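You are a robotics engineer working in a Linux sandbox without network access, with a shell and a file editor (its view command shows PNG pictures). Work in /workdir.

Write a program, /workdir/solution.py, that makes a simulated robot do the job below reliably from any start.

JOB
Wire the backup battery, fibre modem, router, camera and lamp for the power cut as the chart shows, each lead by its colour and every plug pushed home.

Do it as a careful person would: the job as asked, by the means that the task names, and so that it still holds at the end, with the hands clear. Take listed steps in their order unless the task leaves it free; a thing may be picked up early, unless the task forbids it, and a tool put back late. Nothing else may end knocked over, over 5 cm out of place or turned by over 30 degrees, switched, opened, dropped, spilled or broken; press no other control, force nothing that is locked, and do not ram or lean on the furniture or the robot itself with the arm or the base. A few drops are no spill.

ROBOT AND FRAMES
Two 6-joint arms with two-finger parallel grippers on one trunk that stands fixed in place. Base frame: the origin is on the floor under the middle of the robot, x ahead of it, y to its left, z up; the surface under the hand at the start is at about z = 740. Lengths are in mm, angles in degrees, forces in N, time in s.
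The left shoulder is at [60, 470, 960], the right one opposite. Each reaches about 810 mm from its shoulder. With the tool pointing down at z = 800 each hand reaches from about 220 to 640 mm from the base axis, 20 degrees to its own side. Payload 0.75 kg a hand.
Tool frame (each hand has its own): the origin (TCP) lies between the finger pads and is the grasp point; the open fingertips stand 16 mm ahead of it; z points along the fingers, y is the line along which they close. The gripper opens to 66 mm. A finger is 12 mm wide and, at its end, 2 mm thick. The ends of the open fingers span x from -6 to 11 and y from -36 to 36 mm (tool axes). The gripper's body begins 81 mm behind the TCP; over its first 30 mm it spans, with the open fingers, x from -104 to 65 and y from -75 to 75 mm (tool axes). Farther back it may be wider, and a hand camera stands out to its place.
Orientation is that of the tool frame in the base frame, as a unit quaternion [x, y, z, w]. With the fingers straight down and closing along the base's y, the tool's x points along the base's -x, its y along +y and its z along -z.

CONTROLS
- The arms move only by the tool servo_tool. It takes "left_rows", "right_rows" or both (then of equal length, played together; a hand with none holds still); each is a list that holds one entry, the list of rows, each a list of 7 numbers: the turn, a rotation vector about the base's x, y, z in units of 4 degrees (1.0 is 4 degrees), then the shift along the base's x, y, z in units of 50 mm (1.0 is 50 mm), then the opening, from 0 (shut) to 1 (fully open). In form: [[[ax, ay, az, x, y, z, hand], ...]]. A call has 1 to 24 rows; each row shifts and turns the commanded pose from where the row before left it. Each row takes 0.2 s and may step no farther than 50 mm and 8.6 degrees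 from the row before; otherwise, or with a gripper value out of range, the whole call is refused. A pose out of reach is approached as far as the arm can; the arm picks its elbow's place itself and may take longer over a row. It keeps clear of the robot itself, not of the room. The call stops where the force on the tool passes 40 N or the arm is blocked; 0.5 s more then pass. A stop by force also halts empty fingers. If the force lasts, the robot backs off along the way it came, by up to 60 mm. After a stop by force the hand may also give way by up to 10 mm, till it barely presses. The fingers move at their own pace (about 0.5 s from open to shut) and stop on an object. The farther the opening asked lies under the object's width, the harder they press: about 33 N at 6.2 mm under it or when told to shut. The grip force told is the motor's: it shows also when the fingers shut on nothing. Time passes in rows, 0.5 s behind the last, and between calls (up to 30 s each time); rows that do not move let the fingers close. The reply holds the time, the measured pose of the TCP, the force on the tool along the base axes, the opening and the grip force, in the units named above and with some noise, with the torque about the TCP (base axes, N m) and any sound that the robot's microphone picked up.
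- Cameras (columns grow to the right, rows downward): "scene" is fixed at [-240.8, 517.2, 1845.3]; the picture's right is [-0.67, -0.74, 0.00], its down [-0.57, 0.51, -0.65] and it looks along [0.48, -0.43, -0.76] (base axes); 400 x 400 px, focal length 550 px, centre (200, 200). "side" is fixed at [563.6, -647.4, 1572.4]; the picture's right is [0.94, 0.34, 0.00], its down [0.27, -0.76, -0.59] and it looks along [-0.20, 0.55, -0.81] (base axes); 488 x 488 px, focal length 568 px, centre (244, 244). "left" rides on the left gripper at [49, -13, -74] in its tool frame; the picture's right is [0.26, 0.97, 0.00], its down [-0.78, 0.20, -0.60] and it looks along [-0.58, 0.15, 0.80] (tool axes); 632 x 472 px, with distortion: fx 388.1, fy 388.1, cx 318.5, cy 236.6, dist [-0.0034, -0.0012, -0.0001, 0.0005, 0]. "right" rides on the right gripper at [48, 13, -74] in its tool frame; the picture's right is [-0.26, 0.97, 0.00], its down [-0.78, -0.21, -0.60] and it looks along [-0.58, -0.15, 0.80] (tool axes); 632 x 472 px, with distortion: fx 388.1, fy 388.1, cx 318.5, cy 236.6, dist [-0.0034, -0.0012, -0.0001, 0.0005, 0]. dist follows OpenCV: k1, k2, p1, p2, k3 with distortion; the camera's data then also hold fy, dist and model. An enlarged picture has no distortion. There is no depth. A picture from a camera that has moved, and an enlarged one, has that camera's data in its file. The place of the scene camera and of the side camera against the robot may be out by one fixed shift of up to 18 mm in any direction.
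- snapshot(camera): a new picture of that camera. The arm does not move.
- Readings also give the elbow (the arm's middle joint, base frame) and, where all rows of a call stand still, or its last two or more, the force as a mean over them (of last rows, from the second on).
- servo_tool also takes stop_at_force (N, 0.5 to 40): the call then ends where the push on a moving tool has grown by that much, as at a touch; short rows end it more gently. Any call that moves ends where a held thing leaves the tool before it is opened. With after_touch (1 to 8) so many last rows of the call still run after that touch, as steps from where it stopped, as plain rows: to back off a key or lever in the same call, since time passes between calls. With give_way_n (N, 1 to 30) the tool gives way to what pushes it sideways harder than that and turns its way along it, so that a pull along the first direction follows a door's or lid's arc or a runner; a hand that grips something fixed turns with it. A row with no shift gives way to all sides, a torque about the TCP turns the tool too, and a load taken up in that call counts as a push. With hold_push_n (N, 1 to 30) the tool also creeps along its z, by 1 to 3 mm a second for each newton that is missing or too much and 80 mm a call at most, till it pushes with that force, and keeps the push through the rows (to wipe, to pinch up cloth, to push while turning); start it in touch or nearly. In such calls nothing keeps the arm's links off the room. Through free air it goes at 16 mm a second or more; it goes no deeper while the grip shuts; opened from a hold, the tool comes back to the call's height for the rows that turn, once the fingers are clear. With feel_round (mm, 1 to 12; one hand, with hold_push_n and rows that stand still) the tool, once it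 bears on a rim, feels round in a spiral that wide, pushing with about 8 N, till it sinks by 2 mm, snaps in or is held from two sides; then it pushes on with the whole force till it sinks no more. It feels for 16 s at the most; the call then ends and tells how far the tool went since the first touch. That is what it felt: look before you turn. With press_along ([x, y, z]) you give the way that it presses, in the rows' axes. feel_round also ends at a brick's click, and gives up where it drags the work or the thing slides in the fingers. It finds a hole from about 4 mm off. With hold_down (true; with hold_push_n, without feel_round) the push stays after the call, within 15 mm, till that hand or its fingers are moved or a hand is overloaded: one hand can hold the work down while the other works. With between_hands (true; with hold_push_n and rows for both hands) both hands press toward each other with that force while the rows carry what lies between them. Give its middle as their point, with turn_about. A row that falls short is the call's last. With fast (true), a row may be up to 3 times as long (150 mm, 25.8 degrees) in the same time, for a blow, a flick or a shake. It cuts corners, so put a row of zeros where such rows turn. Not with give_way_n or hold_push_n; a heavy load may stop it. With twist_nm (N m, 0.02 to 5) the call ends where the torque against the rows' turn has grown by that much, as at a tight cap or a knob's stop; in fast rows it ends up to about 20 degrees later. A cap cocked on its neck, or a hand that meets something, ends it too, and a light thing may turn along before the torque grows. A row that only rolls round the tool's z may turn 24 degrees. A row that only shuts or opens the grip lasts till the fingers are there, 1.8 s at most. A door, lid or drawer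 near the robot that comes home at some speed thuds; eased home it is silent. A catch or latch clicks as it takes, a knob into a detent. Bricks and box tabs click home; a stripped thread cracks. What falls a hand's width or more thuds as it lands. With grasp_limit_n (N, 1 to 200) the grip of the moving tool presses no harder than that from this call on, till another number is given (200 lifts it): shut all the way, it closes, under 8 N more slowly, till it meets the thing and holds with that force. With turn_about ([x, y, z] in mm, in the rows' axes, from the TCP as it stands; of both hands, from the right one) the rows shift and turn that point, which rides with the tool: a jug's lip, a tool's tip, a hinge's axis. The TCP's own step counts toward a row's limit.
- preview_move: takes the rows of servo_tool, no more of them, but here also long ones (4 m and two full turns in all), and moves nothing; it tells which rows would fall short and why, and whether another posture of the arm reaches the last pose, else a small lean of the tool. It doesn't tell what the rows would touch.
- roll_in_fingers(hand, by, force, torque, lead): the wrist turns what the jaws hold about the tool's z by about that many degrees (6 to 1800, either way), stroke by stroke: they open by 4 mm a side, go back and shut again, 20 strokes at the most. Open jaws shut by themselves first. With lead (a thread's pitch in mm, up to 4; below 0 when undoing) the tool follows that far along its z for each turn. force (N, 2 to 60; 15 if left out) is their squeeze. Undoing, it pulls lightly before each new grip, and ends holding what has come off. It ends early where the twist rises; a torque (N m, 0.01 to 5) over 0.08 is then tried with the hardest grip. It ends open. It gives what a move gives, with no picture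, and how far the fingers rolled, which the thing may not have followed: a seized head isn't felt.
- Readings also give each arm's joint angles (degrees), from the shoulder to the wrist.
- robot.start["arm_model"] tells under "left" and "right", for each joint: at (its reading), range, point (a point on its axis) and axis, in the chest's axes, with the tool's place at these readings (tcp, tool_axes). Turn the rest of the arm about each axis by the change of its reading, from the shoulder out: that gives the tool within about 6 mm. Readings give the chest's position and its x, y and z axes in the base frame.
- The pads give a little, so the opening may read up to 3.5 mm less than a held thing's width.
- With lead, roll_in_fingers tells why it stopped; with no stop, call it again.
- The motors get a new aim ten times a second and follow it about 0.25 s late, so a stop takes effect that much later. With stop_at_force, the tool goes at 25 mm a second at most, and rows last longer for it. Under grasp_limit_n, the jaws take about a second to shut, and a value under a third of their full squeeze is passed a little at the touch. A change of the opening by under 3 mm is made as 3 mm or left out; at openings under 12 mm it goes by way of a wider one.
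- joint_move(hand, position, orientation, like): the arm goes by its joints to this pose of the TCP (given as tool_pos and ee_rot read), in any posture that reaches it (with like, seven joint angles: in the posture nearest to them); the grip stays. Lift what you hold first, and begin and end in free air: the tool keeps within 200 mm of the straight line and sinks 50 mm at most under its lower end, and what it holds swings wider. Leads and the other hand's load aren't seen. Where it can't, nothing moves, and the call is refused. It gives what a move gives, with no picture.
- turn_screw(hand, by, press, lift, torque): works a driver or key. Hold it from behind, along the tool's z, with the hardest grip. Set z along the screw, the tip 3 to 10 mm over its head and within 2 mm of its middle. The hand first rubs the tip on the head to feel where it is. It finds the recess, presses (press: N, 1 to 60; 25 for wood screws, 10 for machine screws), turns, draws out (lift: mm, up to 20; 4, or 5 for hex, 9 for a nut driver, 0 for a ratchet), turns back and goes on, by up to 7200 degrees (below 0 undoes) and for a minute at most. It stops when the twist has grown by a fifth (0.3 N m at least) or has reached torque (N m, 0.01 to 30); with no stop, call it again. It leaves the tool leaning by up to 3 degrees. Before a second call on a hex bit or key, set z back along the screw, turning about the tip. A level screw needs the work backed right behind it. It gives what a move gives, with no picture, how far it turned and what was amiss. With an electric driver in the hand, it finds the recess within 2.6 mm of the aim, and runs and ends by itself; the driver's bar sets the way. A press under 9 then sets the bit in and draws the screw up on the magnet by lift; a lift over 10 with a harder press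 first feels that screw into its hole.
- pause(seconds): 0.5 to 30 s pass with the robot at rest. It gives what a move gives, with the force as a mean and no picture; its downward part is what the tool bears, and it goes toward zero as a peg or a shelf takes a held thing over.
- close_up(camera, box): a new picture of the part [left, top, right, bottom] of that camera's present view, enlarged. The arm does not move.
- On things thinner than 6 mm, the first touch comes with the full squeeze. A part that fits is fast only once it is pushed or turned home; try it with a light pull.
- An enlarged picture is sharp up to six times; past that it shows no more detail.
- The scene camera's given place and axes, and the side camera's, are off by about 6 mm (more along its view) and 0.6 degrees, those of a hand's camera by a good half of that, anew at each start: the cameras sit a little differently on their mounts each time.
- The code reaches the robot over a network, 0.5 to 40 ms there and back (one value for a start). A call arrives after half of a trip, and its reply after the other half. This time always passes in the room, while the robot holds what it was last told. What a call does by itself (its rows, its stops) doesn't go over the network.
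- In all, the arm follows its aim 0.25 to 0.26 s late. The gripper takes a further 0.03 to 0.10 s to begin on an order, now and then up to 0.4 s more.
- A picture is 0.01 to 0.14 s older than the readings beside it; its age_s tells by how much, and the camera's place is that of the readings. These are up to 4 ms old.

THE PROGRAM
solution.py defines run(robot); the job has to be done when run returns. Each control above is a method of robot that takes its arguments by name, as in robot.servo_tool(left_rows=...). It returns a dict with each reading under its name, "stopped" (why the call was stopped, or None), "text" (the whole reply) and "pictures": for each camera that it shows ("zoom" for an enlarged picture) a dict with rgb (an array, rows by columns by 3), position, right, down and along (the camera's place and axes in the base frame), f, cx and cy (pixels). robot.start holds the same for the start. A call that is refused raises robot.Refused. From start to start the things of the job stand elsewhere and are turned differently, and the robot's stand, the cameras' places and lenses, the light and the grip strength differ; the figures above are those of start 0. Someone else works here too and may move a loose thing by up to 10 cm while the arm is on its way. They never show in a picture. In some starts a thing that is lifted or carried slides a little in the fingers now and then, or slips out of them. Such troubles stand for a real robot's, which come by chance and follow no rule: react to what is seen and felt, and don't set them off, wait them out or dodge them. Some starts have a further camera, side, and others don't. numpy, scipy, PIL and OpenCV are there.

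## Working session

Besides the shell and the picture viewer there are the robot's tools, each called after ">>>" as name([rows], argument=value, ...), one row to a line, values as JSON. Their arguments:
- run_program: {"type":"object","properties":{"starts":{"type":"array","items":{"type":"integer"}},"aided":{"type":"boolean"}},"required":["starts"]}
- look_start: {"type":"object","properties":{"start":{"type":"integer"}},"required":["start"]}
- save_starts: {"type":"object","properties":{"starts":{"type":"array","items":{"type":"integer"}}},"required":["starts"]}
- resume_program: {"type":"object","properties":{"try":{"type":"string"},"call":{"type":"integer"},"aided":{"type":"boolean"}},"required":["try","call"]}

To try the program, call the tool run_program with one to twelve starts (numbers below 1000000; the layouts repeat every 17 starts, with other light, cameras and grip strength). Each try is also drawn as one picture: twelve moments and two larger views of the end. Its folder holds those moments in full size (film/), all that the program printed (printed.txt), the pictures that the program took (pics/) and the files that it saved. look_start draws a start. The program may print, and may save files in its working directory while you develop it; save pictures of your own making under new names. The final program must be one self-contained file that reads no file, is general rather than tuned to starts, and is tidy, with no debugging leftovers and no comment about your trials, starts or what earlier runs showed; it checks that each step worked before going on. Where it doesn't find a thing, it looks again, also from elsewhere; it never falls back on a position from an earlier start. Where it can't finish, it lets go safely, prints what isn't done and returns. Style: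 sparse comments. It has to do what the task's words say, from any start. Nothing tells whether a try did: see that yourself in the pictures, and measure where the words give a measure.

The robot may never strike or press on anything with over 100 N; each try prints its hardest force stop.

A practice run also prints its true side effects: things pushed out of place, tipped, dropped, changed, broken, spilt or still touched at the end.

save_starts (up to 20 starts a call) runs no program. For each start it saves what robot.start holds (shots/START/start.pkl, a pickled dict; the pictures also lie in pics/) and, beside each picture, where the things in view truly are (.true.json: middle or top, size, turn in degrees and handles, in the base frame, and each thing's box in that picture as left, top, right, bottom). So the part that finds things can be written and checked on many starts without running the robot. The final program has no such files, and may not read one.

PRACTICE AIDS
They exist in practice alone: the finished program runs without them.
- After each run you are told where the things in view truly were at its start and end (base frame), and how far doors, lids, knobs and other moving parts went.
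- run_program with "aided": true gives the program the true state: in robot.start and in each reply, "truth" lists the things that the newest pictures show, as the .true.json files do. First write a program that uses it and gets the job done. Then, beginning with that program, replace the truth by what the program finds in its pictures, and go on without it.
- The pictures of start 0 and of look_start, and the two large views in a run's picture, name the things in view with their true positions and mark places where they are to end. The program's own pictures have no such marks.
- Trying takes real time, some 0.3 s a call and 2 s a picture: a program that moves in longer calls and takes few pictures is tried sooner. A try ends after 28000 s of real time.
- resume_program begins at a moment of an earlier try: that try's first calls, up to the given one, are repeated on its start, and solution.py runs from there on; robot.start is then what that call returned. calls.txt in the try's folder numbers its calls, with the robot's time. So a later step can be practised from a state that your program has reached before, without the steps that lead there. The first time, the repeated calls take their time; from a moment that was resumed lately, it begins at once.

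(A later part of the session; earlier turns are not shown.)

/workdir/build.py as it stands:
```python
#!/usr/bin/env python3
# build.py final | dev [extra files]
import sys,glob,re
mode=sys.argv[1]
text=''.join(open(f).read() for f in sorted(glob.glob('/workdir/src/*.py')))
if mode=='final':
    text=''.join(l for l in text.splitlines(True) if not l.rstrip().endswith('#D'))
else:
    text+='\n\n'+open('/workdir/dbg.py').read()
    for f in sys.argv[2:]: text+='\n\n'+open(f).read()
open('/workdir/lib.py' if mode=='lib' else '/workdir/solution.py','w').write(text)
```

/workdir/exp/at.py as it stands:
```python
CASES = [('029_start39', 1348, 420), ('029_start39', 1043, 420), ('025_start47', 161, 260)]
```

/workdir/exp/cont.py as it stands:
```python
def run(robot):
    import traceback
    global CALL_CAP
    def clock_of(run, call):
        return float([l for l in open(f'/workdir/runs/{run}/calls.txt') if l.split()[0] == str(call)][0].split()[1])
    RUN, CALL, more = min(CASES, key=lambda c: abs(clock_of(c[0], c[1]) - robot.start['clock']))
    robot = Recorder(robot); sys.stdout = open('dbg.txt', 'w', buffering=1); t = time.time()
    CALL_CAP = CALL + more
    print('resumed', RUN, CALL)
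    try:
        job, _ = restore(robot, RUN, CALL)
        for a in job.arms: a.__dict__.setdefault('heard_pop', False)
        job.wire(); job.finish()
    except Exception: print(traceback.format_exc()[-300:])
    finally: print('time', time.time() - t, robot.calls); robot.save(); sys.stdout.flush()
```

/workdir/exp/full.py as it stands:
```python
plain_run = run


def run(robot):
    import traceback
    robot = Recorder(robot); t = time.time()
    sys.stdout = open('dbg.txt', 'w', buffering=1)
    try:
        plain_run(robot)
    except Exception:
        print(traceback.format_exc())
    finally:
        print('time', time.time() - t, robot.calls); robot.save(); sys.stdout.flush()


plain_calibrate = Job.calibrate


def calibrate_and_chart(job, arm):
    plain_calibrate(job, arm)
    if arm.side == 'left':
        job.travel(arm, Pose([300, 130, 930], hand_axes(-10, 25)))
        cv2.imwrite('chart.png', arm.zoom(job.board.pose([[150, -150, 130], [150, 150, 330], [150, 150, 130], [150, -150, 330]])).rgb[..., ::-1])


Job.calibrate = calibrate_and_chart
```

```bash
cd /workdir; cp -r src src_old8; grep CHECKPOINT runs/033_start55/dbg.txt | tr '\n' ' ' | cut -c1-900; echo; ls runs/033_start57/ck354.pkl runs/033_start55/ck795.pkl runs/033_start61/ck927.pkl; echo "CASES = [('033_start57', 354, 520), ('033_start55', 795, 560), ('033_start61', 927, 500)]" > exp/at.py; ./build.py dev exp/cont.py exp/at.py; cat sm.py
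```

```text
CHECKPOINT 84 CHECKPOINT 131 CHECKPOINT 161 CHECKPOINT 201 CHECKPOINT 219 CHECKPOINT 256 CHECKPOINT 303 CHECKPOINT 323 CHECKPOINT 365 CHECKPOINT 384 CHECKPOINT 425 CHECKPOINT 443 CHECKPOINT 483 CHECKPOINT 502 CHECKPOINT 543 CHECKPOINT 562 CHECKPOINT 599 CHECKPOINT 644 CHECKPOINT 667 CHECKPOINT 689 CHECKPOINT 748 CHECKPOINT 795 CHECKPOINT 826 CHECKPOINT 873 CHECKPOINT 892 CHECKPOINT 922 CHECKPOINT 944 CHECKPOINT 966 CHECKPOINT 988 CHECKPOINT 1010 CHECKPOINT 1067 CHECKPOINT 1101 CHECKPOINT 1148 CHECKPOINT 1178 CHECKPOINT 1225 CHECKPOINT 1243 CHECKPOINT 1282 CHECKPOINT 1300 CHECKPOINT 1344 CHECKPOINT 1391 CHECKPOINT 1410 CHECKPOINT 1448 CHECKPOINT 1466 CHECKPOINT 1506 CHECKPOINT 1552 CHECKPOINT 1590 CHECKPOINT 1611 CHECKPOINT 1648 CHECKPOINT 1695 CHECKPOINT 1714 CHECKPOINT 1736 CHECKPOINT 1766 CHECKPOINT 1803 CHECKPOINT 1823 CHECKPOINT 1857 CHECKPOINT 1877 CHECKPOINT 1897 CHECKPOINT 1917 CH

runs/033_start55/ck795.pkl
runs/033_start57/ck354.pkl
runs/033_start61/ck927.pkl
import sys,re,glob
# compact: one line per plan; -a prints all, else only odd ones
ALL='-a' in sys.argv
runs=[r.split('/')[-1] for a in sys.argv[1:] if a!='-a' for r in sorted(glob.glob(f'runs/{a}*' if 'start' not in a else f'runs/{a}'),key=lambda r:int(r.split('start')[1]))]
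f=lambda l:[float(x) for x in re.findall(r'-?\d+\.?\d*(?:e-?\d+)?',l)]
for run in runs:
    out=''; push=[]; lines=[]; order=''; gaps=[]; last=None
    def fp():
        global push,out
        if push:
            P=[f(l) for l in push]; L=max(P,key=lambda p:p[0]); M=min(P,key=lambda p:p[0])
            out+=(' F%d x%.1f'%(L[0],L[1]) if L[0]>0 else '')+(' pull%d'%M[0] if M[0]<0 else ''); push=[]
    def flush():
        global out
        fp()
        odd=any(k in out for k in('!!','RELAY','UNPLUG','heard','None','held','OUT','RESYNC','pull','ROLL','DRAWN','YAW',' sh')) or len(re.findall(r' h\d',out))>1
        if out and (ALL or odd): lines.append(out)
        out=''
    fit=None; tail=''
    for l in open(f'runs/{run}/dbg.txt'):
        t=l.strip()
        if t.startswith('push'): push.append(l); continue
        if t.startswith('NOTE'):
            if 'snap' in l: out+='*'
            elif 'heard' in l: out+=' '+re.search(r'heard[^\']*',l).group(0)
            continue
        fp()
        if t.startswith('fit'):
            w=t.replace(' on edge','E').split(); s=float(w[5]); fit=(w[1],max(s,fit[1])) if fit and fit[0]==w[1] else (w[1],s); continue
        if t.startswith('PLAN'):
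            flush(); m=re.search(r"PLAN (\d+) Socket\(device='(\w+)', label='([\w ]+)'.*colour='(\w+)'\) (\d+) (\w+) \((.*?)\) (.*)",t)
            out=f'{m[1]} {m[2][:3]} {m[4][:3]} c{m[5]} {m[6][0]} '+m[7].replace(' ','').replace(',0.7,0,',';')+('' if m[8]=='None' else ' UNPLUG' if 'UNPLUG' in m[8] else ' LAY' if 'LAY' in m[8] else ' RELAY')+' i%d'%(fit[1]*100)
            order+=(m[4][0].upper() if m[4]=='blue' else m[4][0])+('' if m[8]=='None' else '^' if 'UNPLUG' in m[8] else '~' if 'LAY' in m[8] else "'")
        elif t.startswith('TROUBLE'): out+=' !! '+t[8:70]; flush()
        elif t.startswith('time'): flush(); tail='t%d calls %s'%(float(t.split()[1]),t.split()[2])
        elif t.startswith(('Trace','nothing','not done','File')) or 'Error' in t: flush(); lines.append(t[:150])
        elif t.startswith('the '): out+=' held-up'
        elif t.startswith(('ROLL','DRAWN')): out+=' '+t
        elif t.startswith('share'): out+=' sh%.1f'%f(t)[0]
        elif t.startswith('resync'): out+=' RESYNC'
        elif t.startswith('held'): out+=' h%d'%(f(t)[0]*100)+(' roll%d'%f(t)[4] if abs(f(t)[4])>4 else '')
        elif t.startswith('settled'): out+=' s%.1f'%f(t)[0]
        elif t.startswith('grip'): out+=' p%d g%.1f'%(fit[1]*100 if fit else 0,f(t)[0])
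        elif t.startswith('gap'):
            if 'None' in t: out+=' None:'+''.join(t.split()[2:])
            else:
                gaps.append(f(t)[0])
                if gaps[-1]>2.2: out+=' OUT%.1f'%gaps[-1]
                if abs(int(t.split()[-1]))>6: out+=' YAW'+''.join(t.split()[2:-1])+':'+t.split()[-1]
    flush()
    print('==',run,order,tail,'gaps %.1f..%.1f'%(min(gaps[-12:]),max(gaps[-12:])) if gaps else ''); 
    for l in lines: print('  ',l)
```

>>> resume_program(try="033_start57", call=354)

```text
start 57: the program ran to its end; ended at 1384 s after 520 calls; force stops 0; side effects: wj black lead b is still touched; picture: runs/044_start57/film.png
truly, at the start (base frame, mm): yellow lead middle [367.0, -42.0, 744.0]; yellow plug middle [309.0, 133.0, 746.0], turned 10.0 degrees; yellow plug middle [430.0, -215.0, 746.0], turned -165.0 degrees; white lead middle [453.0, -283.0, 743.0]; white plug middle [452.0, -81.0, 745.0], turned 0.0 degrees; white plug middle [451.0, -482.0, 744.0], turned 180.0 degrees; black lead middle [389.0, -87.0, 744.0]; black plug middle [378.0, 115.0, 746.0], turned 10.0 degrees; black plug middle [403.0, -288.0, 746.0], turned -165.0 degrees; green lead middle [360.0, -223.0, 744.0]; green plug middle [466.0, -28.0, 745.0], turned -42.0 degrees; green plug middle [308.0, -439.0, 744.0], turned 171.0 degrees; red lead middle [280.0, 32.0, 743.0]; red plug middle [320.0, 277.0, 746.0], turned -10.0 degrees; red plug middle [238.0, -213.0, 746.0], turned 170.0 degrees; blue lead middle [322.0, -24.0, 743.0]
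truly, at the end (base frame, mm): yellow lead middle [385.0, 179.0, 761.0]; yellow plug middle [479.0, 111.0, 780.0], turned -90.0 degrees; yellow plug middle [479.0, 248.0, 780.0], turned -90.0 degrees; white lead middle [380.0, -246.0, 759.0]; white plug middle [477.0, -158.0, 780.0], turned -91.0 degrees; white plug middle [477.0, -333.0, 780.0], turned -91.0 degrees; black lead middle [375.0, -34.0, 763.0]; black plug middle [478.0, -112.0, 780.0], turned 90.0 degrees; black plug middle [466.0, 66.0, 780.0], turned 97.0 degrees; green lead middle [372.0, -314.0, 759.0]; green plug middle [477.0, -204.0, 780.0], turned -90.0 degrees; green plug middle [477.0, -427.0, 780.0], turned -92.0 degrees; red lead middle [280.0, 32.0, 743.0]; red plug middle [321.0, 277.0, 746.0], turned -10.0 degrees; red plug middle [238.0, -213.0, 746.0], turned 170.0 degrees; blue lead middle [317.0, -23.0, 743.0]
```

```bash
cd /workdir; python3 sm.py -a 044 | cut -c1-200; python3 t53.py 044; tail -32 runs/044_start57/dbg.txt | cut -c1-150
```

```text
== 044_start57 g'gggy~yyb~bb t1032 calls 875 gaps -1.0..0.4
   371 BAC gre c40 r 31,20,40,0.3,0,3 RELAY i95 ROLL -89 -45 p100 g4.9
   411 BAC gre c2 r 12,25,0;6 i85 p100 g16.0 h100 s0.4* F14 x10.0
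   467 LAM gre c13 r 12,35,0;6 i94 p100 g12.0 !! 482 the right arm was held up: out of reach
    RESYNC
   510 LAM gre c23 r 9,40,0;6 i93 p100 g12.0 h93 s0.9* F12 x6.1
   567 FIB yel c34 l 18,10,0;3 LAY i87 p100 g12.9
   614 ROU yel c31 l 12,25,0;3 i94 ROLL 17 None p100 g13.1 h99 s1.5 s0.6* F12 x12.6
   677 FIB yel c2 l 12,25,0;6 i87 p100 g12.9 h98 s0.6* F12 x13.9
   731 BAC bla c34 r 12,10,0;6 LAY i57 p68 g10.6
   778 BAC bla c2 r 12,25,0;6 i65 p83 g10.6 h100 s1.8 s0.9 s0.3* F16 x10.8
   850 ROU bla c2 l 12,25,0;6 i65 p95 g10.6 h100 s0.6
   File "solution.py", line 1795, in call
   if self.calls > CALL_CAP: raise RuntimeError('call cap')
   RuntimeError: call cap
57 
   push 7 [ 4.83 -0.6   0.15] [-0.42 -0.03  0.22] [-12.1  -3.9  -0.1] 10.6
   push 9 [ 5.42 -0.55  0.34] [-0.48 -0.04  0.31] [-11.9  -3.6   1. ] 10.6
   push 12 [ 6.35 -0.78  0.18] [-0.45 -0.09  0.23] [-18.1  -5.   -0.6] 10.6
   push 14 [ 8.51 -0.59 -0.02] [-0.62 -0.12  0.52] [-17.9  -3.5  -1.2] 10.6
  NOTE 828 1323.2 None ['heard: snap']
   push 16 [10.78 -0.99 -0.05] [-0.36 -0.33  0.35] [-22.4  -4.9  -1.8] 10.6
   push 0 [10.11  0.07  0.12] [-0.42 -0.21 -0.1 ] [-1.8 -3.8 -0.8] 10.6
   fit 833 v1 black barrel 0.95 [ 0.98 -0.29 -0.16 -0.05 -0.47  0.43] 0
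   gap -0.9808259620951496 BACKUP 12V 0
CHECKPOINT 848
   lead black 0 [(0.89, 'barrel', -173.0, 187.0, 90)]
   fit 850 v1 black barrel 0.65 [-0.17 -0.16 -0.   -0.11 -0.91 -2.06] 0
   fit 850 v1 black barrel 0.65 [-0.17 -0.16 -0.   -0.11 -0.91 -2.06] 0
PLAN 850 Socket(device='ROUTER', label='12V', y=0, kind='barrel', colour='black') 2 left (12, 25, 0, 0.7, 0, 6) None
   fit 852 v1 black barrel 0.95 [ 0.88 -0.03 -0.41 -0.43 -4.97 -0.06] 0
   fit 852 v2 black barrel 0.62 [-0.24 -0.18  0.6  -0.25 -3.05  0.12] 0
   at grasp [ 0.16 -0.78 -0.94] [ 0.51 -0.09 -0.27]
   grip 10.6 12
   plug at [-172.26  186.54    7.42] in hand [-8.03  0.   19.32]
   fit 866 v1 black barrel 1.00 [ 0.79 -0.07  0.25  0.02  1.14 -0.8 ] 0
   held 1.0 [ 0.79 -0.24  0.01] [ 0.02  1.14 -0.8 ]
   socket [ 0.    0.06 -0.35] 10.6
CHECKPOINT 866
   settled 0.5978880571589452 [-0.87  0.6  -0.03] [ 0.12  0.21 -0.11]
line 273, in send
    reply = self.robot.servo_tool(**{self.side + '_rows': [rows.round(9).tolist()]}, fast=fast)
  File "solution.py", line 1795, in call
    if self.calls > CALL_CAP: raise RuntimeError('call cap')
                              ^^^^^^^^^^^^^^^^^^^^^^^^^^^^^^
RuntimeError: call cap

time 1032.92289686203 875
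```

>>> resume_program(try="033_start55", call=795)

```text
start 55: the program ran to its end; ended at 2048 s after 470 calls; force stops 0; side effects: none; picture: runs/045_start55/film.png
truly, at the start (base frame, mm): yellow lead middle [402.0, 75.0, 746.0]; yellow plug middle [450.0, 247.0, 746.0], turned -2.0 degrees; yellow plug middle [289.0, -65.0, 748.0], turned 130.0 degrees; white lead middle [431.0, -110.0, 744.0]; white plug middle [458.0, 88.0, 748.0], turned 0.0 degrees; white plug middle [387.0, -304.0, 744.0], turned 172.0 degrees; black lead middle [451.0, -43.0, 745.0]; black plug middle [457.0, 157.0, 746.0], turned 4.0 degrees; black plug middle [413.0, -242.0, 746.0], turned 170.0 degrees; green lead middle [376.0, -143.0, 743.0]; green plug middle [390.0, 83.0, 745.0], turned -4.0 degrees; green plug middle [360.0, -367.0, 744.0], turned 176.0 degrees; red lead middle [304.0, 10.0, 743.0]; red plug middle [317.0, 258.0, 746.0], turned -3.0 degrees; red plug middle [288.0, -239.0, 746.0], turned 177.0 degrees; blue lead middle [315.0, -82.0, 743.0]
truly, at the end (base frame, mm): yellow lead middle [386.0, 224.0, 761.0]; yellow plug middle [479.0, 161.0, 780.0], turned -90.0 degrees; yellow plug middle [479.0, 298.0, 780.0], turned -90.0 degrees; white lead middle [449.0, -163.0, 781.0]; white plug middle [477.0, -109.0, 780.0], turned 92.0 degrees; white plug middle [477.0, -282.0, 780.0], turned 85.0 degrees; black lead middle [390.0, -9.0, 769.0]; black plug middle [477.0, -62.0, 779.0], turned -82.0 degrees; black plug middle [477.0, 115.0, 779.0], turned -92.0 degrees; green lead middle [418.0, -227.0, 756.0]; green plug middle [476.0, -155.0, 779.0], turned -88.0 degrees; green plug middle [477.0, -378.0, 780.0], turned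 -90.0 degrees; red lead middle [364.0, 112.0, 759.0]; red plug middle [477.0, -16.0, 779.0], turned -90.0 degrees; red plug middle [478.0, 252.0, 780.0], turned -89.0 degrees; blue lead middle [359.0, -85.0, 758.0]
```

```bash
cd /workdir; python3 sm.py -a 045 | cut -c1-200; python3 t53.py 045; grep -B8 -A3 "TROUBLE" runs/044_start57/dbg.txt | cut -c1-420
```

```text
== 045_start55 gg'gB~BBr~rr t1016 calls 1265 gaps -1.3..1.1
   812 BAC gre c23 r 9,30,0;3 i100 ROLL 24 None p95 g16.0 h78 s0.3* F9 x7.3
   866 LAM gre c10 r 12,10,0;3 RELAY i75 ROLL -41 0
   868 LAM gre c27 r 12,30,0;3 i100 ROLL 28 None p99 g12.0 h86 s0.6* F14 x7.0
   924 CAM blu c15 r 12,10,0;6 LAY i79 p100 g12.8
   971 ROU blu c6 l 12,25,0;6 i81 p100 g12.8 h94 s0.7* F12 x13.8
   1025 CAM blu c12 r 12,25,0;6 i76 p100 g12.8 h100 s1.1 s0.4* F14 x13.7
   1089 BAC red c6 r 12,10,0;6 LAY i84 p100 g10.5
   1136 BAC red c2 r 12,25,0;6 i84 p100 g10.5 h98 s0.6* F16 x10.2
   1192 FIB red c2 l 12,25,0;6 i96 p100 g10.7 h100 s1.0 s0.5* F20 x10.7
55 F9Vl:20/25S
   fit 467 v1 green usb-c 0.94 [-0.21  0.64  1.26  1.17  0.16  2.23] 0
PLAN 467 Socket(device='LAMP', label='5V', y=0, kind='usb-c', colour='green') 13 right (12, 35, 0, 0.7, 0, 6) None
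   fit 469 v1 green usb-c 1.00 [-0.36 -0.24 -1.24 -1.14 -2.87  0.78] 1
   fit 469 v2 green usb-c 0.78 [-1.3  -0.11 -0.56 -1.97 -1.86  0.1 ] 1
   at grasp [-1.17 -0.41  0.08] [ 0.18 -0.52 -0.1 ]
   grip 12.0 13
   plug at [-151.36 -388.25    5.52] in hand [-5.51  0.   21.99]
  NOTE 482 794.2 None ["right hand out of reach, approached as far as the arm can: row 9 (row 9: the arm can't take that pose from this posture; short by 4.0 mm and 0.0 degrees)"]
TROUBLE 482 the right arm was held up: out of reach
   resync [-0.02  0.62 -1.62  1.22  1.06 -0.07] [-0.   -0.54 -0.72 -0.09 -0.04  0.05] [ 0.    1.14 -0.18  0.09  0.04 -0.05]
CHECKPOINT 507
   lead green 1 [(0.92, 'usb-c', -112.0, -379.0, -48)]
```

View /workdir/runs/045_start55/film.png

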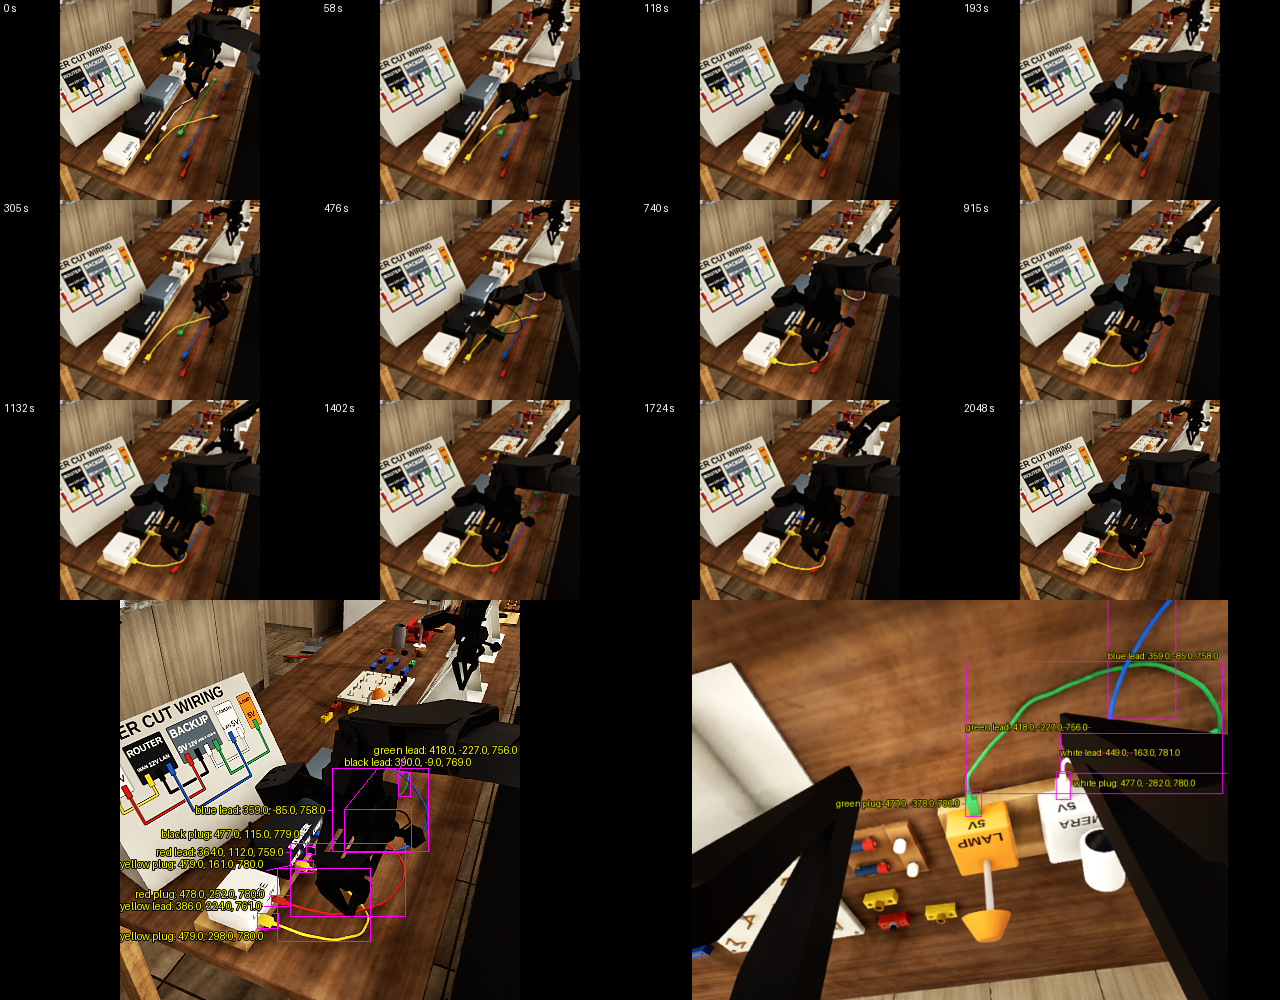

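```bash
cd /workdir; ./build.py dev exp/full.py
```

```text
(no output)
```

>>> run_program(starts=[66,67,68,69,70,71,72,73,74,75,76,77])

```text
start 66: the program ran to its end; ended at 1735 s after 1115 calls; force stops 0; side effects: none; picture: runs/046_start66/film.png
truly, at the start (base frame, mm): yellow lead middle [399.0, 75.0, 743.0]; yellow plug middle [377.0, 259.0, 746.0], turned 5.0 degrees; yellow plug middle [435.0, -106.0, 746.0], turned -164.0 degrees; white lead middle [445.0, -214.0, 743.0]; white plug middle [448.0, -12.0, 745.0], turned -1.0 degrees; white plug middle [440.0, -414.0, 744.0], turned 179.0 degrees; black lead middle [359.0, 9.0, 744.0]; black plug middle [338.0, 211.0, 746.0], turned 2.0 degrees; black plug middle [367.0, -193.0, 746.0], turned 175.0 degrees; green lead middle [345.0, -96.0, 744.0]; green plug middle [325.0, 129.0, 745.0], turned 5.0 degrees; green plug middle [367.0, -319.0, 744.0], turned -173.0 degrees; red lead middle [340.0, -85.0, 743.0]; red plug middle [375.0, 159.0, 746.0], turned 0.0 degrees; red plug middle [300.0, -329.0, 746.0], turned -180.0 degrees; blue lead middle [237.0, -146.0, 743.0]
truly, at the end (base frame, mm): yellow lead middle [387.0, 179.0, 761.0]; yellow plug middle [479.0, 248.0, 780.0], turned -90.0 degrees; yellow plug middle [479.0, 111.0, 780.0], turned -89.0 degrees; white lead middle [379.0, -239.0, 762.0]; white plug middle [476.0, -158.0, 780.0], turned -89.0 degrees; white plug middle [477.0, -333.0, 780.0], turned -91.0 degrees; black lead middle [378.0, -24.0, 763.0]; black plug middle [478.0, -112.0, 780.0], turned -90.0 degrees; black plug middle [478.0, 65.0, 780.0], turned -90.0 degrees; green lead middle [372.0, -315.0, 759.0]; green plug middle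 [477.0, -204.0, 780.0], turned -90.0 degrees; green plug middle [477.0, -428.0, 780.0], turned -92.0 degrees; red lead middle [365.0, 68.0, 757.0]; red plug middle [478.0, -66.0, 780.0], turned -91.0 degrees; red plug middle [478.0, 202.0, 780.0], turned -90.0 degrees; blue lead middle [359.0, -136.0, 759.0]

start 67: the program ran to its end; ended at 1789 s after 1143 calls; force stops 1, the hardest at 40 N; side effects: none; picture: runs/046_start67/film.png
truly, at the start (base frame, mm): yellow lead middle [495.0, 21.0, 743.0]; yellow plug middle [487.0, 206.0, 746.0], turned 1.0 degrees; yellow plug middle [503.0, -164.0, 746.0], turned -177.0 degrees; white lead middle [465.0, -277.0, 744.0]; white plug middle [518.0, -83.0, 746.0], turned -23.0 degrees; white plug middle [426.0, -473.0, 744.0], turned 170.0 degrees; black lead middle [478.0, -93.0, 745.0]; black plug middle [532.0, 102.0, 746.0], turned -9.0 degrees; black plug middle [417.0, -286.0, 746.0], turned 169.0 degrees; green lead middle [367.0, -266.0, 743.0]; green plug middle [379.0, -40.0, 745.0], turned -3.0 degrees; green plug middle [352.0, -490.0, 744.0], turned 177.0 degrees; red lead middle [460.0, -84.0, 743.0]; red plug middle [457.0, 164.0, 746.0], turned 0.0 degrees; red plug middle [465.0, -332.0, 746.0], turned -172.0 degrees; blue lead middle [346.0, -124.0, 743.0]
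truly, at the end (base frame, mm): yellow lead middle [435.0, 179.0, 761.0]; yellow plug middle [528.0, 111.0, 780.0], turned -89.0 degrees; yellow plug middle [529.0, 248.0, 780.0], turned -90.0 degrees; white lead middle [430.0, -246.0, 762.0]; white plug middle [527.0, -158.0, 780.0], turned 90.0 degrees; white plug middle [527.0, -333.0, 780.0], turned 89.0 degrees; black lead middle [431.0, -28.0, 761.0]; black plug middle [528.0, 65.0, 780.0], turned -93.0 degrees; black plug middle [527.0, -112.0, 780.0], turned -90.0 degrees; green lead middle [422.0, -317.0, 759.0]; green plug middle [526.0, -204.0, 780.0], turned -90.0 degrees; green plug middle [526.0, -428.0, 780.0], turned -90.0 degrees; red lead middle [415.0, 64.0, 757.0]; red plug middle [527.0, -66.0, 779.0], turned -91.0 degrees; red plug middle [528.0, 202.0, 780.0], turned -90.0 degrees; blue lead middle [409.0, -137.0, 758.0]

start 68: the program ran to its end; ended at 1714 s after 1137 calls; force stops 0; side effects: none; picture: runs/046_start68/film.png
truly, at the start (base frame, mm): yellow lead middle [422.0, 44.0, 743.0]; yellow plug middle [397.0, 228.0, 746.0], turned 7.0 degrees; yellow plug middle [463.0, -135.0, 746.0], turned -160.0 degrees; white lead middle [426.0, -112.0, 743.0]; white plug middle [401.0, 89.0, 745.0], turned 8.0 degrees; white plug middle [454.0, -309.0, 744.0], turned -171.0 degrees; black lead middle [361.0, -13.0, 743.0]; black plug middle [346.0, 189.0, 746.0], turned 4.0 degrees; black plug middle [372.0, -216.0, 746.0], turned -176.0 degrees; green lead middle [321.0, -222.0, 743.0]; green plug middle [322.0, 4.0, 745.0], turned 0.0 degrees; green plug middle [318.0, -447.0, 744.0], turned 180.0 degrees; red lead middle [286.0, 9.0, 743.0]; red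 plug middle [280.0, 257.0, 746.0], turned 1.0 degrees; red plug middle [269.0, -238.0, 746.0], turned 169.0 degrees; blue lead middle [299.0, -136.0, 743.0]
truly, at the end (base frame, mm): yellow lead middle [386.0, 227.0, 760.0]; yellow plug middle [479.0, 298.0, 780.0], turned -90.0 degrees; yellow plug middle [478.0, 161.0, 780.0], turned -89.0 degrees; white lead middle [381.0, -191.0, 759.0]; white plug middle [477.0, -108.0, 780.0], turned -91.0 degrees; white plug middle [477.0, -283.0, 779.0], turned -90.0 degrees; black lead middle [379.0, 25.0, 760.0]; black plug middle [477.0, 115.0, 780.0], turned -89.0 degrees; black plug middle [478.0, -62.0, 780.0], turned -90.0 degrees; green lead middle [372.0, -266.0, 761.0]; green plug middle [477.0, -154.0, 780.0], turned 90.0 degrees; green plug middle [477.0, -378.0, 780.0], turned 89.0 degrees; red lead middle [365.0, 116.0, 759.0]; red plug middle [478.0, 252.0, 780.0], turned -90.0 degrees; red plug middle [478.0, -16.0, 780.0], turned -90.0 degrees; blue lead middle [360.0, -83.0, 758.0]

start 69: the program ran to its end; ended at 2586 s after 1749 calls; force stops 0; side effects: none; picture: runs/046_start69/film.png
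truly, at the start (base frame, mm): yellow lead middle [426.0, 21.0, 743.0]; yellow plug middle [397.0, 203.0, 746.0], turned 9.0 degrees; yellow plug middle [454.0, -162.0, 746.0], turned -171.0 degrees; white lead middle [375.0, -182.0, 743.0]; white plug middle [379.0, 20.0, 745.0], turned -1.0 degrees; white plug middle [370.0, -382.0, 744.0], turned 179.0 degrees; black lead middle [333.0, -37.0, 743.0]; black plug middle [308.0, 165.0, 746.0], turned 7.0 degrees; black plug middle [355.0, -239.0, 746.0], turned -173.0 degrees; green lead middle [325.0, -175.0, 743.0]; green plug middle [341.0, 50.0, 745.0], turned -8.0 degrees; green plug middle [319.0, -399.0, 744.0], turned 179.0 degrees; red lead middle [381.0, 77.0, 743.0]; red plug middle [349.0, 323.0, 746.0], turned 7.0 degrees; red plug middle [411.0, -170.0, 746.0], turned -173.0 degrees; blue lead middle [288.0, 14.0, 743.0]
truly, at the end (base frame, mm): yellow lead middle [387.0, 228.0, 761.0]; yellow plug middle [479.0, 298.0, 780.0], turned -91.0 degrees; yellow plug middle [479.0, 161.0, 780.0], turned -89.0 degrees; white lead middle [380.0, -194.0, 760.0]; white plug middle [477.0, -108.0, 780.0], turned -90.0 degrees; white plug middle [476.0, -283.0, 780.0], turned -91.0 degrees; black lead middle [378.0, 26.0, 762.0]; black plug middle [477.0, -62.0, 780.0], turned -90.0 degrees; black plug middle [476.0, 115.0, 781.0], turned -90.0 degrees; green lead middle [372.0, -264.0, 759.0]; green plug middle [477.0, -154.0, 780.0], turned -90.0 degrees; green plug middle [477.0, -377.0, 780.0], turned -93.0 degrees; red lead middle [366.0, 131.0, 758.0]; red plug middle [477.0, 252.0, 780.0], turned 87.0 degrees; red plug middle [477.0, -15.0, 779.0], turned 86.0 degrees; blue lead middle [359.0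, -83.0, 758.0]

start 70: the program ran to its end; ended at 1664 s after 1065 calls; force stops 0; side effects: none; picture: runs/046_start70/film.png
truly, at the start (base frame, mm): yellow lead middle [436.0, 79.0, 744.0]; yellow plug middle [415.0, 263.0, 746.0], turned 7.0 degrees; yellow plug middle [449.0, -106.0, 748.0], turned -177.0 degrees; white lead middle [459.0, -144.0, 743.0]; white plug middle [457.0, 58.0, 745.0], turned -3.0 degrees; white plug middle [466.0, -344.0, 744.0], turned -177.0 degrees; black lead middle [377.0, 99.0, 743.0]; black plug middle [381.0, 303.0, 746.0], turned -1.0 degrees; black plug middle [375.0, -104.0, 746.0], turned -177.0 degrees; green lead middle [402.0, -127.0, 743.0]; green plug middle [377.0, 98.0, 749.0], turned 7.0 degrees; green plug middle [421.0, -351.0, 744.0], turned -176.0 degrees; red lead middle [324.0, 19.0, 743.0]; red plug middle [286.0, 265.0, 746.0], turned 8.0 degrees; red plug middle [385.0, -220.0, 746.0], turned -154.0 degrees; blue lead middle [369.0, -71.0, 743.0]
truly, at the end (base frame, mm): yellow lead middle [384.0, 224.0, 766.0]; yellow plug middle [478.0, 161.0, 780.0], turned -91.0 degrees; yellow plug middle [479.0, 298.0, 780.0], turned -89.0 degrees; white lead middle [381.0, -195.0, 759.0]; white plug middle [477.0, -108.0, 780.0], turned -91.0 degrees; white plug middle [477.0, -283.0, 780.0], turned -90.0 degrees; black lead middle [378.0, 26.0, 763.0]; black plug middle [478.0, -62.0, 780.0], turned 90.0 degrees; black plug middle [477.0, 115.0, 780.0], turned 90.0 degrees; green lead middle [373.0, -266.0, 760.0]; green plug middle [477.0, -154.0, 780.0], turned -90.0 degrees; green plug middle [477.0, -378.0, 780.0], turned -91.0 degrees; red lead middle [364.0,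 118.0, 759.0]; red plug middle [478.0, -16.0, 780.0], turned -90.0 degrees; red plug middle [477.0, 252.0, 780.0], turned -90.0 degrees; blue lead middle [366.0, -99.0, 759.0]

start 71: the program ran to its end; ended at 1973 s after 1309 calls; force stops 1, the hardest at 40 N; side effects: none; picture: runs/046_start71/film.png
truly, at the start (base frame, mm): yellow lead middle [515.0, 51.0, 743.0]; yellow plug middle [509.0, 236.0, 746.0], turned 2.0 degrees; yellow plug middle [518.0, -134.0, 746.0], turned 179.0 degrees; white lead middle [427.0, -144.0, 743.0]; white plug middle [443.0, 58.0, 745.0], turned -5.0 degrees; white plug middle [409.0, -343.0, 744.0], turned 175.0 degrees; black lead middle [493.0, -72.0, 743.0]; black plug middle [503.0, 131.0, 746.0], turned -5.0 degrees; black plug middle [467.0, -273.0, 746.0], turned 168.0 degrees; green lead middle [438.0, -229.0, 743.0]; green plug middle [466.0, -5.0, 745.0], turned -5.0 degrees; green plug middle [389.0, -448.0, 744.0], turned 164.0 degrees; red lead middle [406.0, -10.0, 743.0]; red plug middle [417.0, 238.0, 746.0], turned -3.0 degrees; red plug middle [394.0, -259.0, 746.0], turned 177.0 degrees; blue lead middle [296.0, -68.0, 743.0]
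truly, at the end (base frame, mm): yellow lead middle [438.0, 183.0, 764.0]; yellow plug middle [529.0, 111.0, 780.0], turned -89.0 degrees; yellow plug middle [529.0, 247.0, 780.0], turned -88.0 degrees; white lead middle [429.0, -257.0, 765.0]; white plug middle [527.0, -158.0, 780.0], turned -90.0 degrees; white plug middle [526.0, -333.0, 779.0], turned -92.0 degrees; black lead middle [430.0, -19.0, 760.0]; black plug middle [527.0, -111.0, 780.0], turned -93.0 degrees; black plug middle [527.0, 65.0, 780.0], turned -91.0 degrees; green lead middle [421.0, -309.0, 761.0]; green plug middle [527.0, -204.0, 780.0], turned -89.0 degrees; green plug middle [527.0, -428.0, 780.0], turned -92.0 degrees; red lead middle [414.0, 66.0, 759.0]; red plug middle [527.0, -66.0, 780.0], turned -88.0 degrees; red plug middle [526.0, 202.0, 780.0], turned 96.0 degrees; blue lead middle [409.0, -137.0, 761.0]

start 72: the program ran to its end; ended at 1915 s after 1212 calls; force stops 1, the hardest at 43 N; side effects: none; picture: runs/046_start72/film.png
truly, at the start (base frame, mm): yellow lead middle [402.0, 75.0, 746.0]; yellow plug middle [450.0, 247.0, 746.0], turned -2.0 degrees; yellow plug middle [289.0, -65.0, 748.0], turned 130.0 degrees; white lead middle [431.0, -110.0, 744.0]; white plug middle [458.0, 88.0, 748.0], turned 0.0 degrees; white plug middle [387.0, -304.0, 744.0], turned 172.0 degrees; black lead middle [451.0, -43.0, 745.0]; black plug middle [457.0, 157.0, 746.0], turned 4.0 degrees; black plug middle [413.0, -242.0, 746.0], turned 170.0 degrees; green lead middle [376.0, -143.0, 743.0]; green plug middle [390.0, 83.0, 745.0], turned -4.0 degrees; green plug middle [360.0, -367.0, 744.0], turned 176.0 degrees; red lead middle [304.0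, 10.0, 743.0]; red plug middle [317.0, 258.0, 746.0], turned -3.0 degrees; red plug middle [288.0, -239.0, 746.0], turned 177.0 degrees; blue lead middle [315.0, -82.0, 743.0]
truly, at the end (base frame, mm): yellow lead middle [385.0, 228.0, 762.0]; yellow plug middle [479.0, 161.0, 780.0], turned -89.0 degrees; yellow plug middle [479.0, 298.0, 780.0], turned -90.0 degrees; white lead middle [378.0, -194.0, 762.0]; white plug middle [477.0, -109.0, 780.0], turned 91.0 degrees; white plug middle [477.0, -282.0, 779.0], turned 87.0 degrees; black lead middle [378.0, 25.0, 762.0]; black plug middle [478.0, -62.0, 780.0], turned -89.0 degrees; black plug middle [478.0, 115.0, 780.0], turned -91.0 degrees; green lead middle [371.0, -267.0, 759.0]; green plug middle [477.0, -154.0, 780.0], turned -89.0 degrees; green plug middle [476.0, -378.0, 780.0], turned -91.0 degrees; red lead middle [363.0, 115.0, 760.0]; red plug middle [476.0, -16.0, 780.0], turned -91.0 degrees; red plug middle [476.0, 252.0, 781.0], turned -89.0 degrees; blue lead middle [359.0, -83.0, 758.0]

start 73: the program ran to its end; ended at 2320 s after 1493 calls; force stops 1, the hardest at 40 N; side effects: none; picture: runs/046_start73/film.png
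truly, at the start (base frame, mm): yellow lead middle [484.0, 171.0, 743.0]; yellow plug middle [472.0, 354.0, 746.0], turned 7.0 degrees; yellow plug middle [472.0, -13.0, 746.0], turned 176.0 degrees; white lead middle [500.0, -178.0, 743.0]; white plug middle [520.0, 23.0, 745.0], turned -9.0 degrees; white plug middle [484.0, -377.0, 744.0], turned 174.0 degrees; black lead middle [463.0, 121.0, 744.0]; black plug middle [433.0, 321.0, 746.0], turned 2.0 degrees; black plug middle [471.0, -79.0, 746.0], turned 170.0 degrees; green lead middle [431.0, -64.0, 743.0]; green plug middle [381.0, 157.0, 745.0], turned 12.0 degrees; green plug middle [471.0, -284.0, 744.0], turned -170.0 degrees; red lead middle [353.0, 31.0, 744.0]; red plug middle [356.0, 278.0, 746.0], turned -3.0 degrees; red plug middle [302.0, -207.0, 746.0], turned 151.0 degrees; blue lead middle [326.0, -53.0, 743.0]
truly, at the end (base frame, mm): yellow lead middle [434.0, 326.0, 764.0]; yellow plug middle [529.0, 261.0, 780.0], turned -91.0 degrees; yellow plug middle [529.0, 397.0, 780.0], turned -88.0 degrees; white lead middle [430.0, -97.0, 762.0]; white plug middle [527.0, -8.0, 780.0], turned 90.0 degrees; white plug middle [527.0, -183.0, 780.0], turned 90.0 degrees; black lead middle [428.0, 126.0, 760.0]; black plug middle [527.0, 38.0, 780.0], turned -90.0 degrees; black plug middle [526.0, 215.0, 780.0], turned -90.0 degrees; green lead middle [422.0, -164.0, 759.0]; green plug middle [527.0, -54.0, 780.0], turned -89.0 degrees; green plug middle [527.0, -278.0, 780.0], turned -91.0 degrees; red lead middle [425.0, 234.0, 762.0]; red plug middle [527.0, 84.0, 780.0], turned -90.0 degrees; red plug middle [527.0, 352.0, 781.0], turned -89.0 degrees; blue lead middle [409.0, 14.0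, 759.0]

start 74: the program ran to its end; ended at 2163 s after 1355 calls; force stops 0; side effects: none; picture: runs/046_start74/film.png
truly, at the start (base frame, mm): yellow lead middle [367.0, -42.0, 744.0]; yellow plug middle [309.0, 133.0, 746.0], turned 10.0 degrees; yellow plug middle [430.0, -215.0, 746.0], turned -165.0 degrees; white lead middle [453.0, -283.0, 743.0]; white plug middle [452.0, -81.0, 745.0], turned 0.0 degrees; white plug middle [451.0, -482.0, 744.0], turned 180.0 degrees; black lead middle [389.0, -87.0, 744.0]; black plug middle [378.0, 115.0, 746.0], turned 10.0 degrees; black plug middle [403.0, -288.0, 746.0], turned -165.0 degrees; green lead middle [360.0, -223.0, 744.0]; green plug middle [466.0, -28.0, 745.0], turned -42.0 degrees; green plug middle [308.0, -439.0, 744.0], turned 171.0 degrees; red lead middle [280.0, 32.0, 743.0]; red plug middle [320.0, 277.0, 746.0], turned -10.0 degrees; red plug middle [238.0, -213.0, 746.0], turned 170.0 degrees; blue lead middle [322.0, -24.0, 743.0]
truly, at the end (base frame, mm): yellow lead middle [385.0, 178.0, 762.0]; yellow plug middle [479.0, 111.0, 780.0], turned -89.0 degrees; yellow plug middle [479.0, 248.0, 780.0], turned -90.0 degrees; white lead middle [380.0, -246.0, 759.0]; white plug middle [477.0, -158.0, 780.0], turned -92.0 degrees; white plug middle [476.0, -333.0, 779.0], turned -90.0 degrees; black lead middle [380.0, -29.0, 762.0]; black plug middle [478.0, -112.0, 780.0], turned 90.0 degrees; black plug middle [478.0, 65.0, 780.0], turned 90.0 degrees; green lead middle [371.0, -312.0, 759.0]; green plug middle [477.0, -204.0, 780.0], turned -90.0 degrees; green plug middle [476.0, -427.0, 779.0], turned -93.0 degrees; red lead middle [260.0, 34.0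, 743.0]; red plug middle [321.0, 274.0, 746.0], turned -12.0 degrees; red plug middle [238.0, -210.0, 746.0], turned -175.0 degrees; blue lead middle [280.0, -362.0, 746.0]

start 75: the program ran to its end; ended at 2407 s after 1657 calls; force stops 9, the hardest at 43 N; side effects: none; picture: runs/046_start75/film.png
truly, at the start (base frame, mm): yellow lead middle [419.0, 41.0, 743.0]; yellow plug middle [415.0, 225.0, 746.0], turned 1.0 degrees; yellow plug middle [422.0, -144.0, 746.0], turned -179.0 degrees; white lead middle [334.0, -65.0, 745.0]; white plug middle [383.0, 131.0, 745.0], turned -16.0 degrees; white plug middle [285.0, -258.0, 744.0], turned 167.0 degrees; black lead middle [347.0, 25.0, 745.0]; black plug middle [333.0, 227.0, 746.0], turned 4.0 degrees; black plug middle [361.0, -178.0, 746.0], turned -176.0 degrees; green lead middle [335.0, -205.0, 743.0]; green plug middle [312.0, 16.0, 745.0], turned -6.0 degrees; green plug middle [327.0, -423.0, 744.0], turned 165.0 degrees; red lead middle [377.0, -74.0, 743.0]; red plug middle [322.0, 167.0, 746.0], turned 8.0 degrees; red plug middle [427.0, -318.0, 746.0], turned -167.0 degrees; blue lead middle [266.0, -74.0, 743.0]
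truly, at the end (base frame, mm): yellow lead middle [387.0, 228.0, 760.0]; yellow plug middle [479.0, 298.0, 780.0], turned -90.0 degrees; yellow plug middle [479.0, 161.0, 780.0], turned -89.0 degrees; white lead middle [378.0, -182.0, 760.0]; white plug middle [476.0, -107.0, 779.0], turned -92.0 degrees; white plug middle [476.0, -280.0, 779.0], turned -100.0 degrees; black lead middle [394.0, -8.0, 764.0]; black plug middle [477.0, -62.0, 781.0], turned 98.0 degrees; black plug middle [478.0, 115.0, 780.0], turned 89.0 degrees; green lead middle [372.0, -265.0, 758.0]; green plug middle [476.0, -154.0, 780.0], turned -90.0 degrees; green plug middle [477.0, -378.0, 780.0], turned -90.0 degrees; red lead middle [365.0, 116.0, 756.0]; red plug middle [478.0, -16.0, 780.0], turned -90.0 degrees; red plug middle [478.0, 252.0, 780.0], turned -90.0 degrees; blue lead middle [359.0, -87.0, 759.0]

start 76: the program ran to its end; ended at 2307 s after 1481 calls; force stops 1, the hardest at 41 N; side effects: none; picture: runs/046_start76/film.png
truly, at the start (base frame, mm): yellow lead middle [427.0, 127.0, 743.0]; yellow plug middle [428.0, 312.0, 746.0], turned -1.0 degrees; yellow plug middle [424.0, -58.0, 746.0], turned 179.0 degrees; white lead middle [403.0, -219.0, 744.0]; white plug middle [394.0, -17.0, 745.0], turned 1.0 degrees; white plug middle [415.0, -419.0, 744.0], turned -176.0 degrees; black lead middle [367.0, -3.0, 744.0]; black plug middle [324.0, 195.0, 746.0], turned 6.0 degrees; black plug middle [418.0, -199.0, 746.0], turned -169.0 degrees; green lead middle [295.0, -200.0, 743.0]; green plug middle [317.0, 25.0, 745.0], turned -6.0 degrees; green plug middle [273.0, -424.0, 744.0], turned 174.0 degrees; red lead middle [337.0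, -40.0, 743.0]; red plug middle [380.0, 204.0, 746.0], turned -8.0 degrees; red plug middle [304.0, -286.0, 746.0], turned 170.0 degrees; blue lead middle [262.0, 33.0, 743.0]
truly, at the end (base frame, mm): yellow lead middle [386.0, 230.0, 760.0]; yellow plug middle [479.0, 298.0, 780.0], turned -90.0 degrees; yellow plug middle [479.0, 161.0, 780.0], turned -91.0 degrees; white lead middle [381.0, -196.0, 759.0]; white plug middle [477.0, -108.0, 780.0], turned -90.0 degrees; white plug middle [477.0, -283.0, 780.0], turned -90.0 degrees; black lead middle [378.0, 24.0, 760.0]; black plug middle [477.0, -62.0, 780.0], turned -90.0 degrees; black plug middle [477.0, 115.0, 780.0], turned -92.0 degrees; green lead middle [373.0, -263.0, 757.0]; green plug middle [477.0, -154.0, 780.0], turned -90.0 degrees; green plug middle [477.0, -377.0, 779.0], turned -92.0 degrees; red lead middle [365.0, 111.0, 758.0]; red plug middle [477.0, -16.0, 780.0], turned -90.0 degrees; red plug middle [478.0, 252.0, 780.0], turned -89.0 degrees; blue lead middle [382.0, -109.0, 766.0]

start 77: the program ran to its end; ended at 1962 s after 1297 calls; force stops 4, the hardest at 40 N; side effects: none; picture: runs/046_start77/film.png
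truly, at the start (base frame, mm): yellow lead middle [480.0, 76.0, 744.0]; yellow plug middle [443.0, 257.0, 746.0], turned 8.0 degrees; yellow plug middle [518.0, -105.0, 746.0], turned -169.0 degrees; white lead middle [424.0, -137.0, 743.0]; white plug middle [422.0, 65.0, 745.0], turned 0.0 degrees; white plug middle [424.0, -336.0, 744.0], turned -180.0 degrees; black lead middle [490.0, 30.0, 743.0]; black plug middle [503.0, 231.0, 746.0], turned 1.0 degrees; black plug middle [468.0, -171.0, 746.0], turned -175.0 degrees; green lead middle [357.0, -31.0, 743.0]; green plug middle [357.0, 195.0, 745.0], turned -2.0 degrees; green plug middle [364.0, -255.0, 744.0], turned -179.0 degrees; red lead middle [356.0, 118.0, 743.0]; red plug middle [299.0, 359.0, 746.0], turned 11.0 degrees; red plug middle [406.0, -125.0, 746.0], turned -174.0 degrees; blue lead middle [309.0, -120.0, 743.0]
truly, at the end (base frame, mm): yellow lead middle [436.0, 275.0, 761.0]; yellow plug middle [529.0, 348.0, 780.0], turned -91.0 degrees; yellow plug middle [528.0, 211.0, 780.0], turned -90.0 degrees; white lead middle [430.0, -145.0, 760.0]; white plug middle [526.0, -58.0, 780.0], turned -91.0 degrees; white plug middle [527.0, -233.0, 780.0], turned -91.0 degrees; black lead middle [428.0, 74.0, 763.0]; black plug middle [528.0, -12.0, 780.0], turned -90.0 degrees; black plug middle [527.0, 165.0, 780.0], turned -89.0 degrees; green lead middle [422.0, -215.0, 759.0]; green plug middle [527.0, -104.0, 780.0], turned -90.0 degrees; green plug middle [526.0, -328.0, 780.0], turned -90.0 degrees; red lead middle [414.0, 167.0, 758.0]; red plug middle [527.0, 34.0, 780.0], turned -90.0 degrees; red plug middle [526.0, 302.0, 780.0], turned -90.0 degrees; blue lead middle [409.0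, -31.0, 759.0]
```

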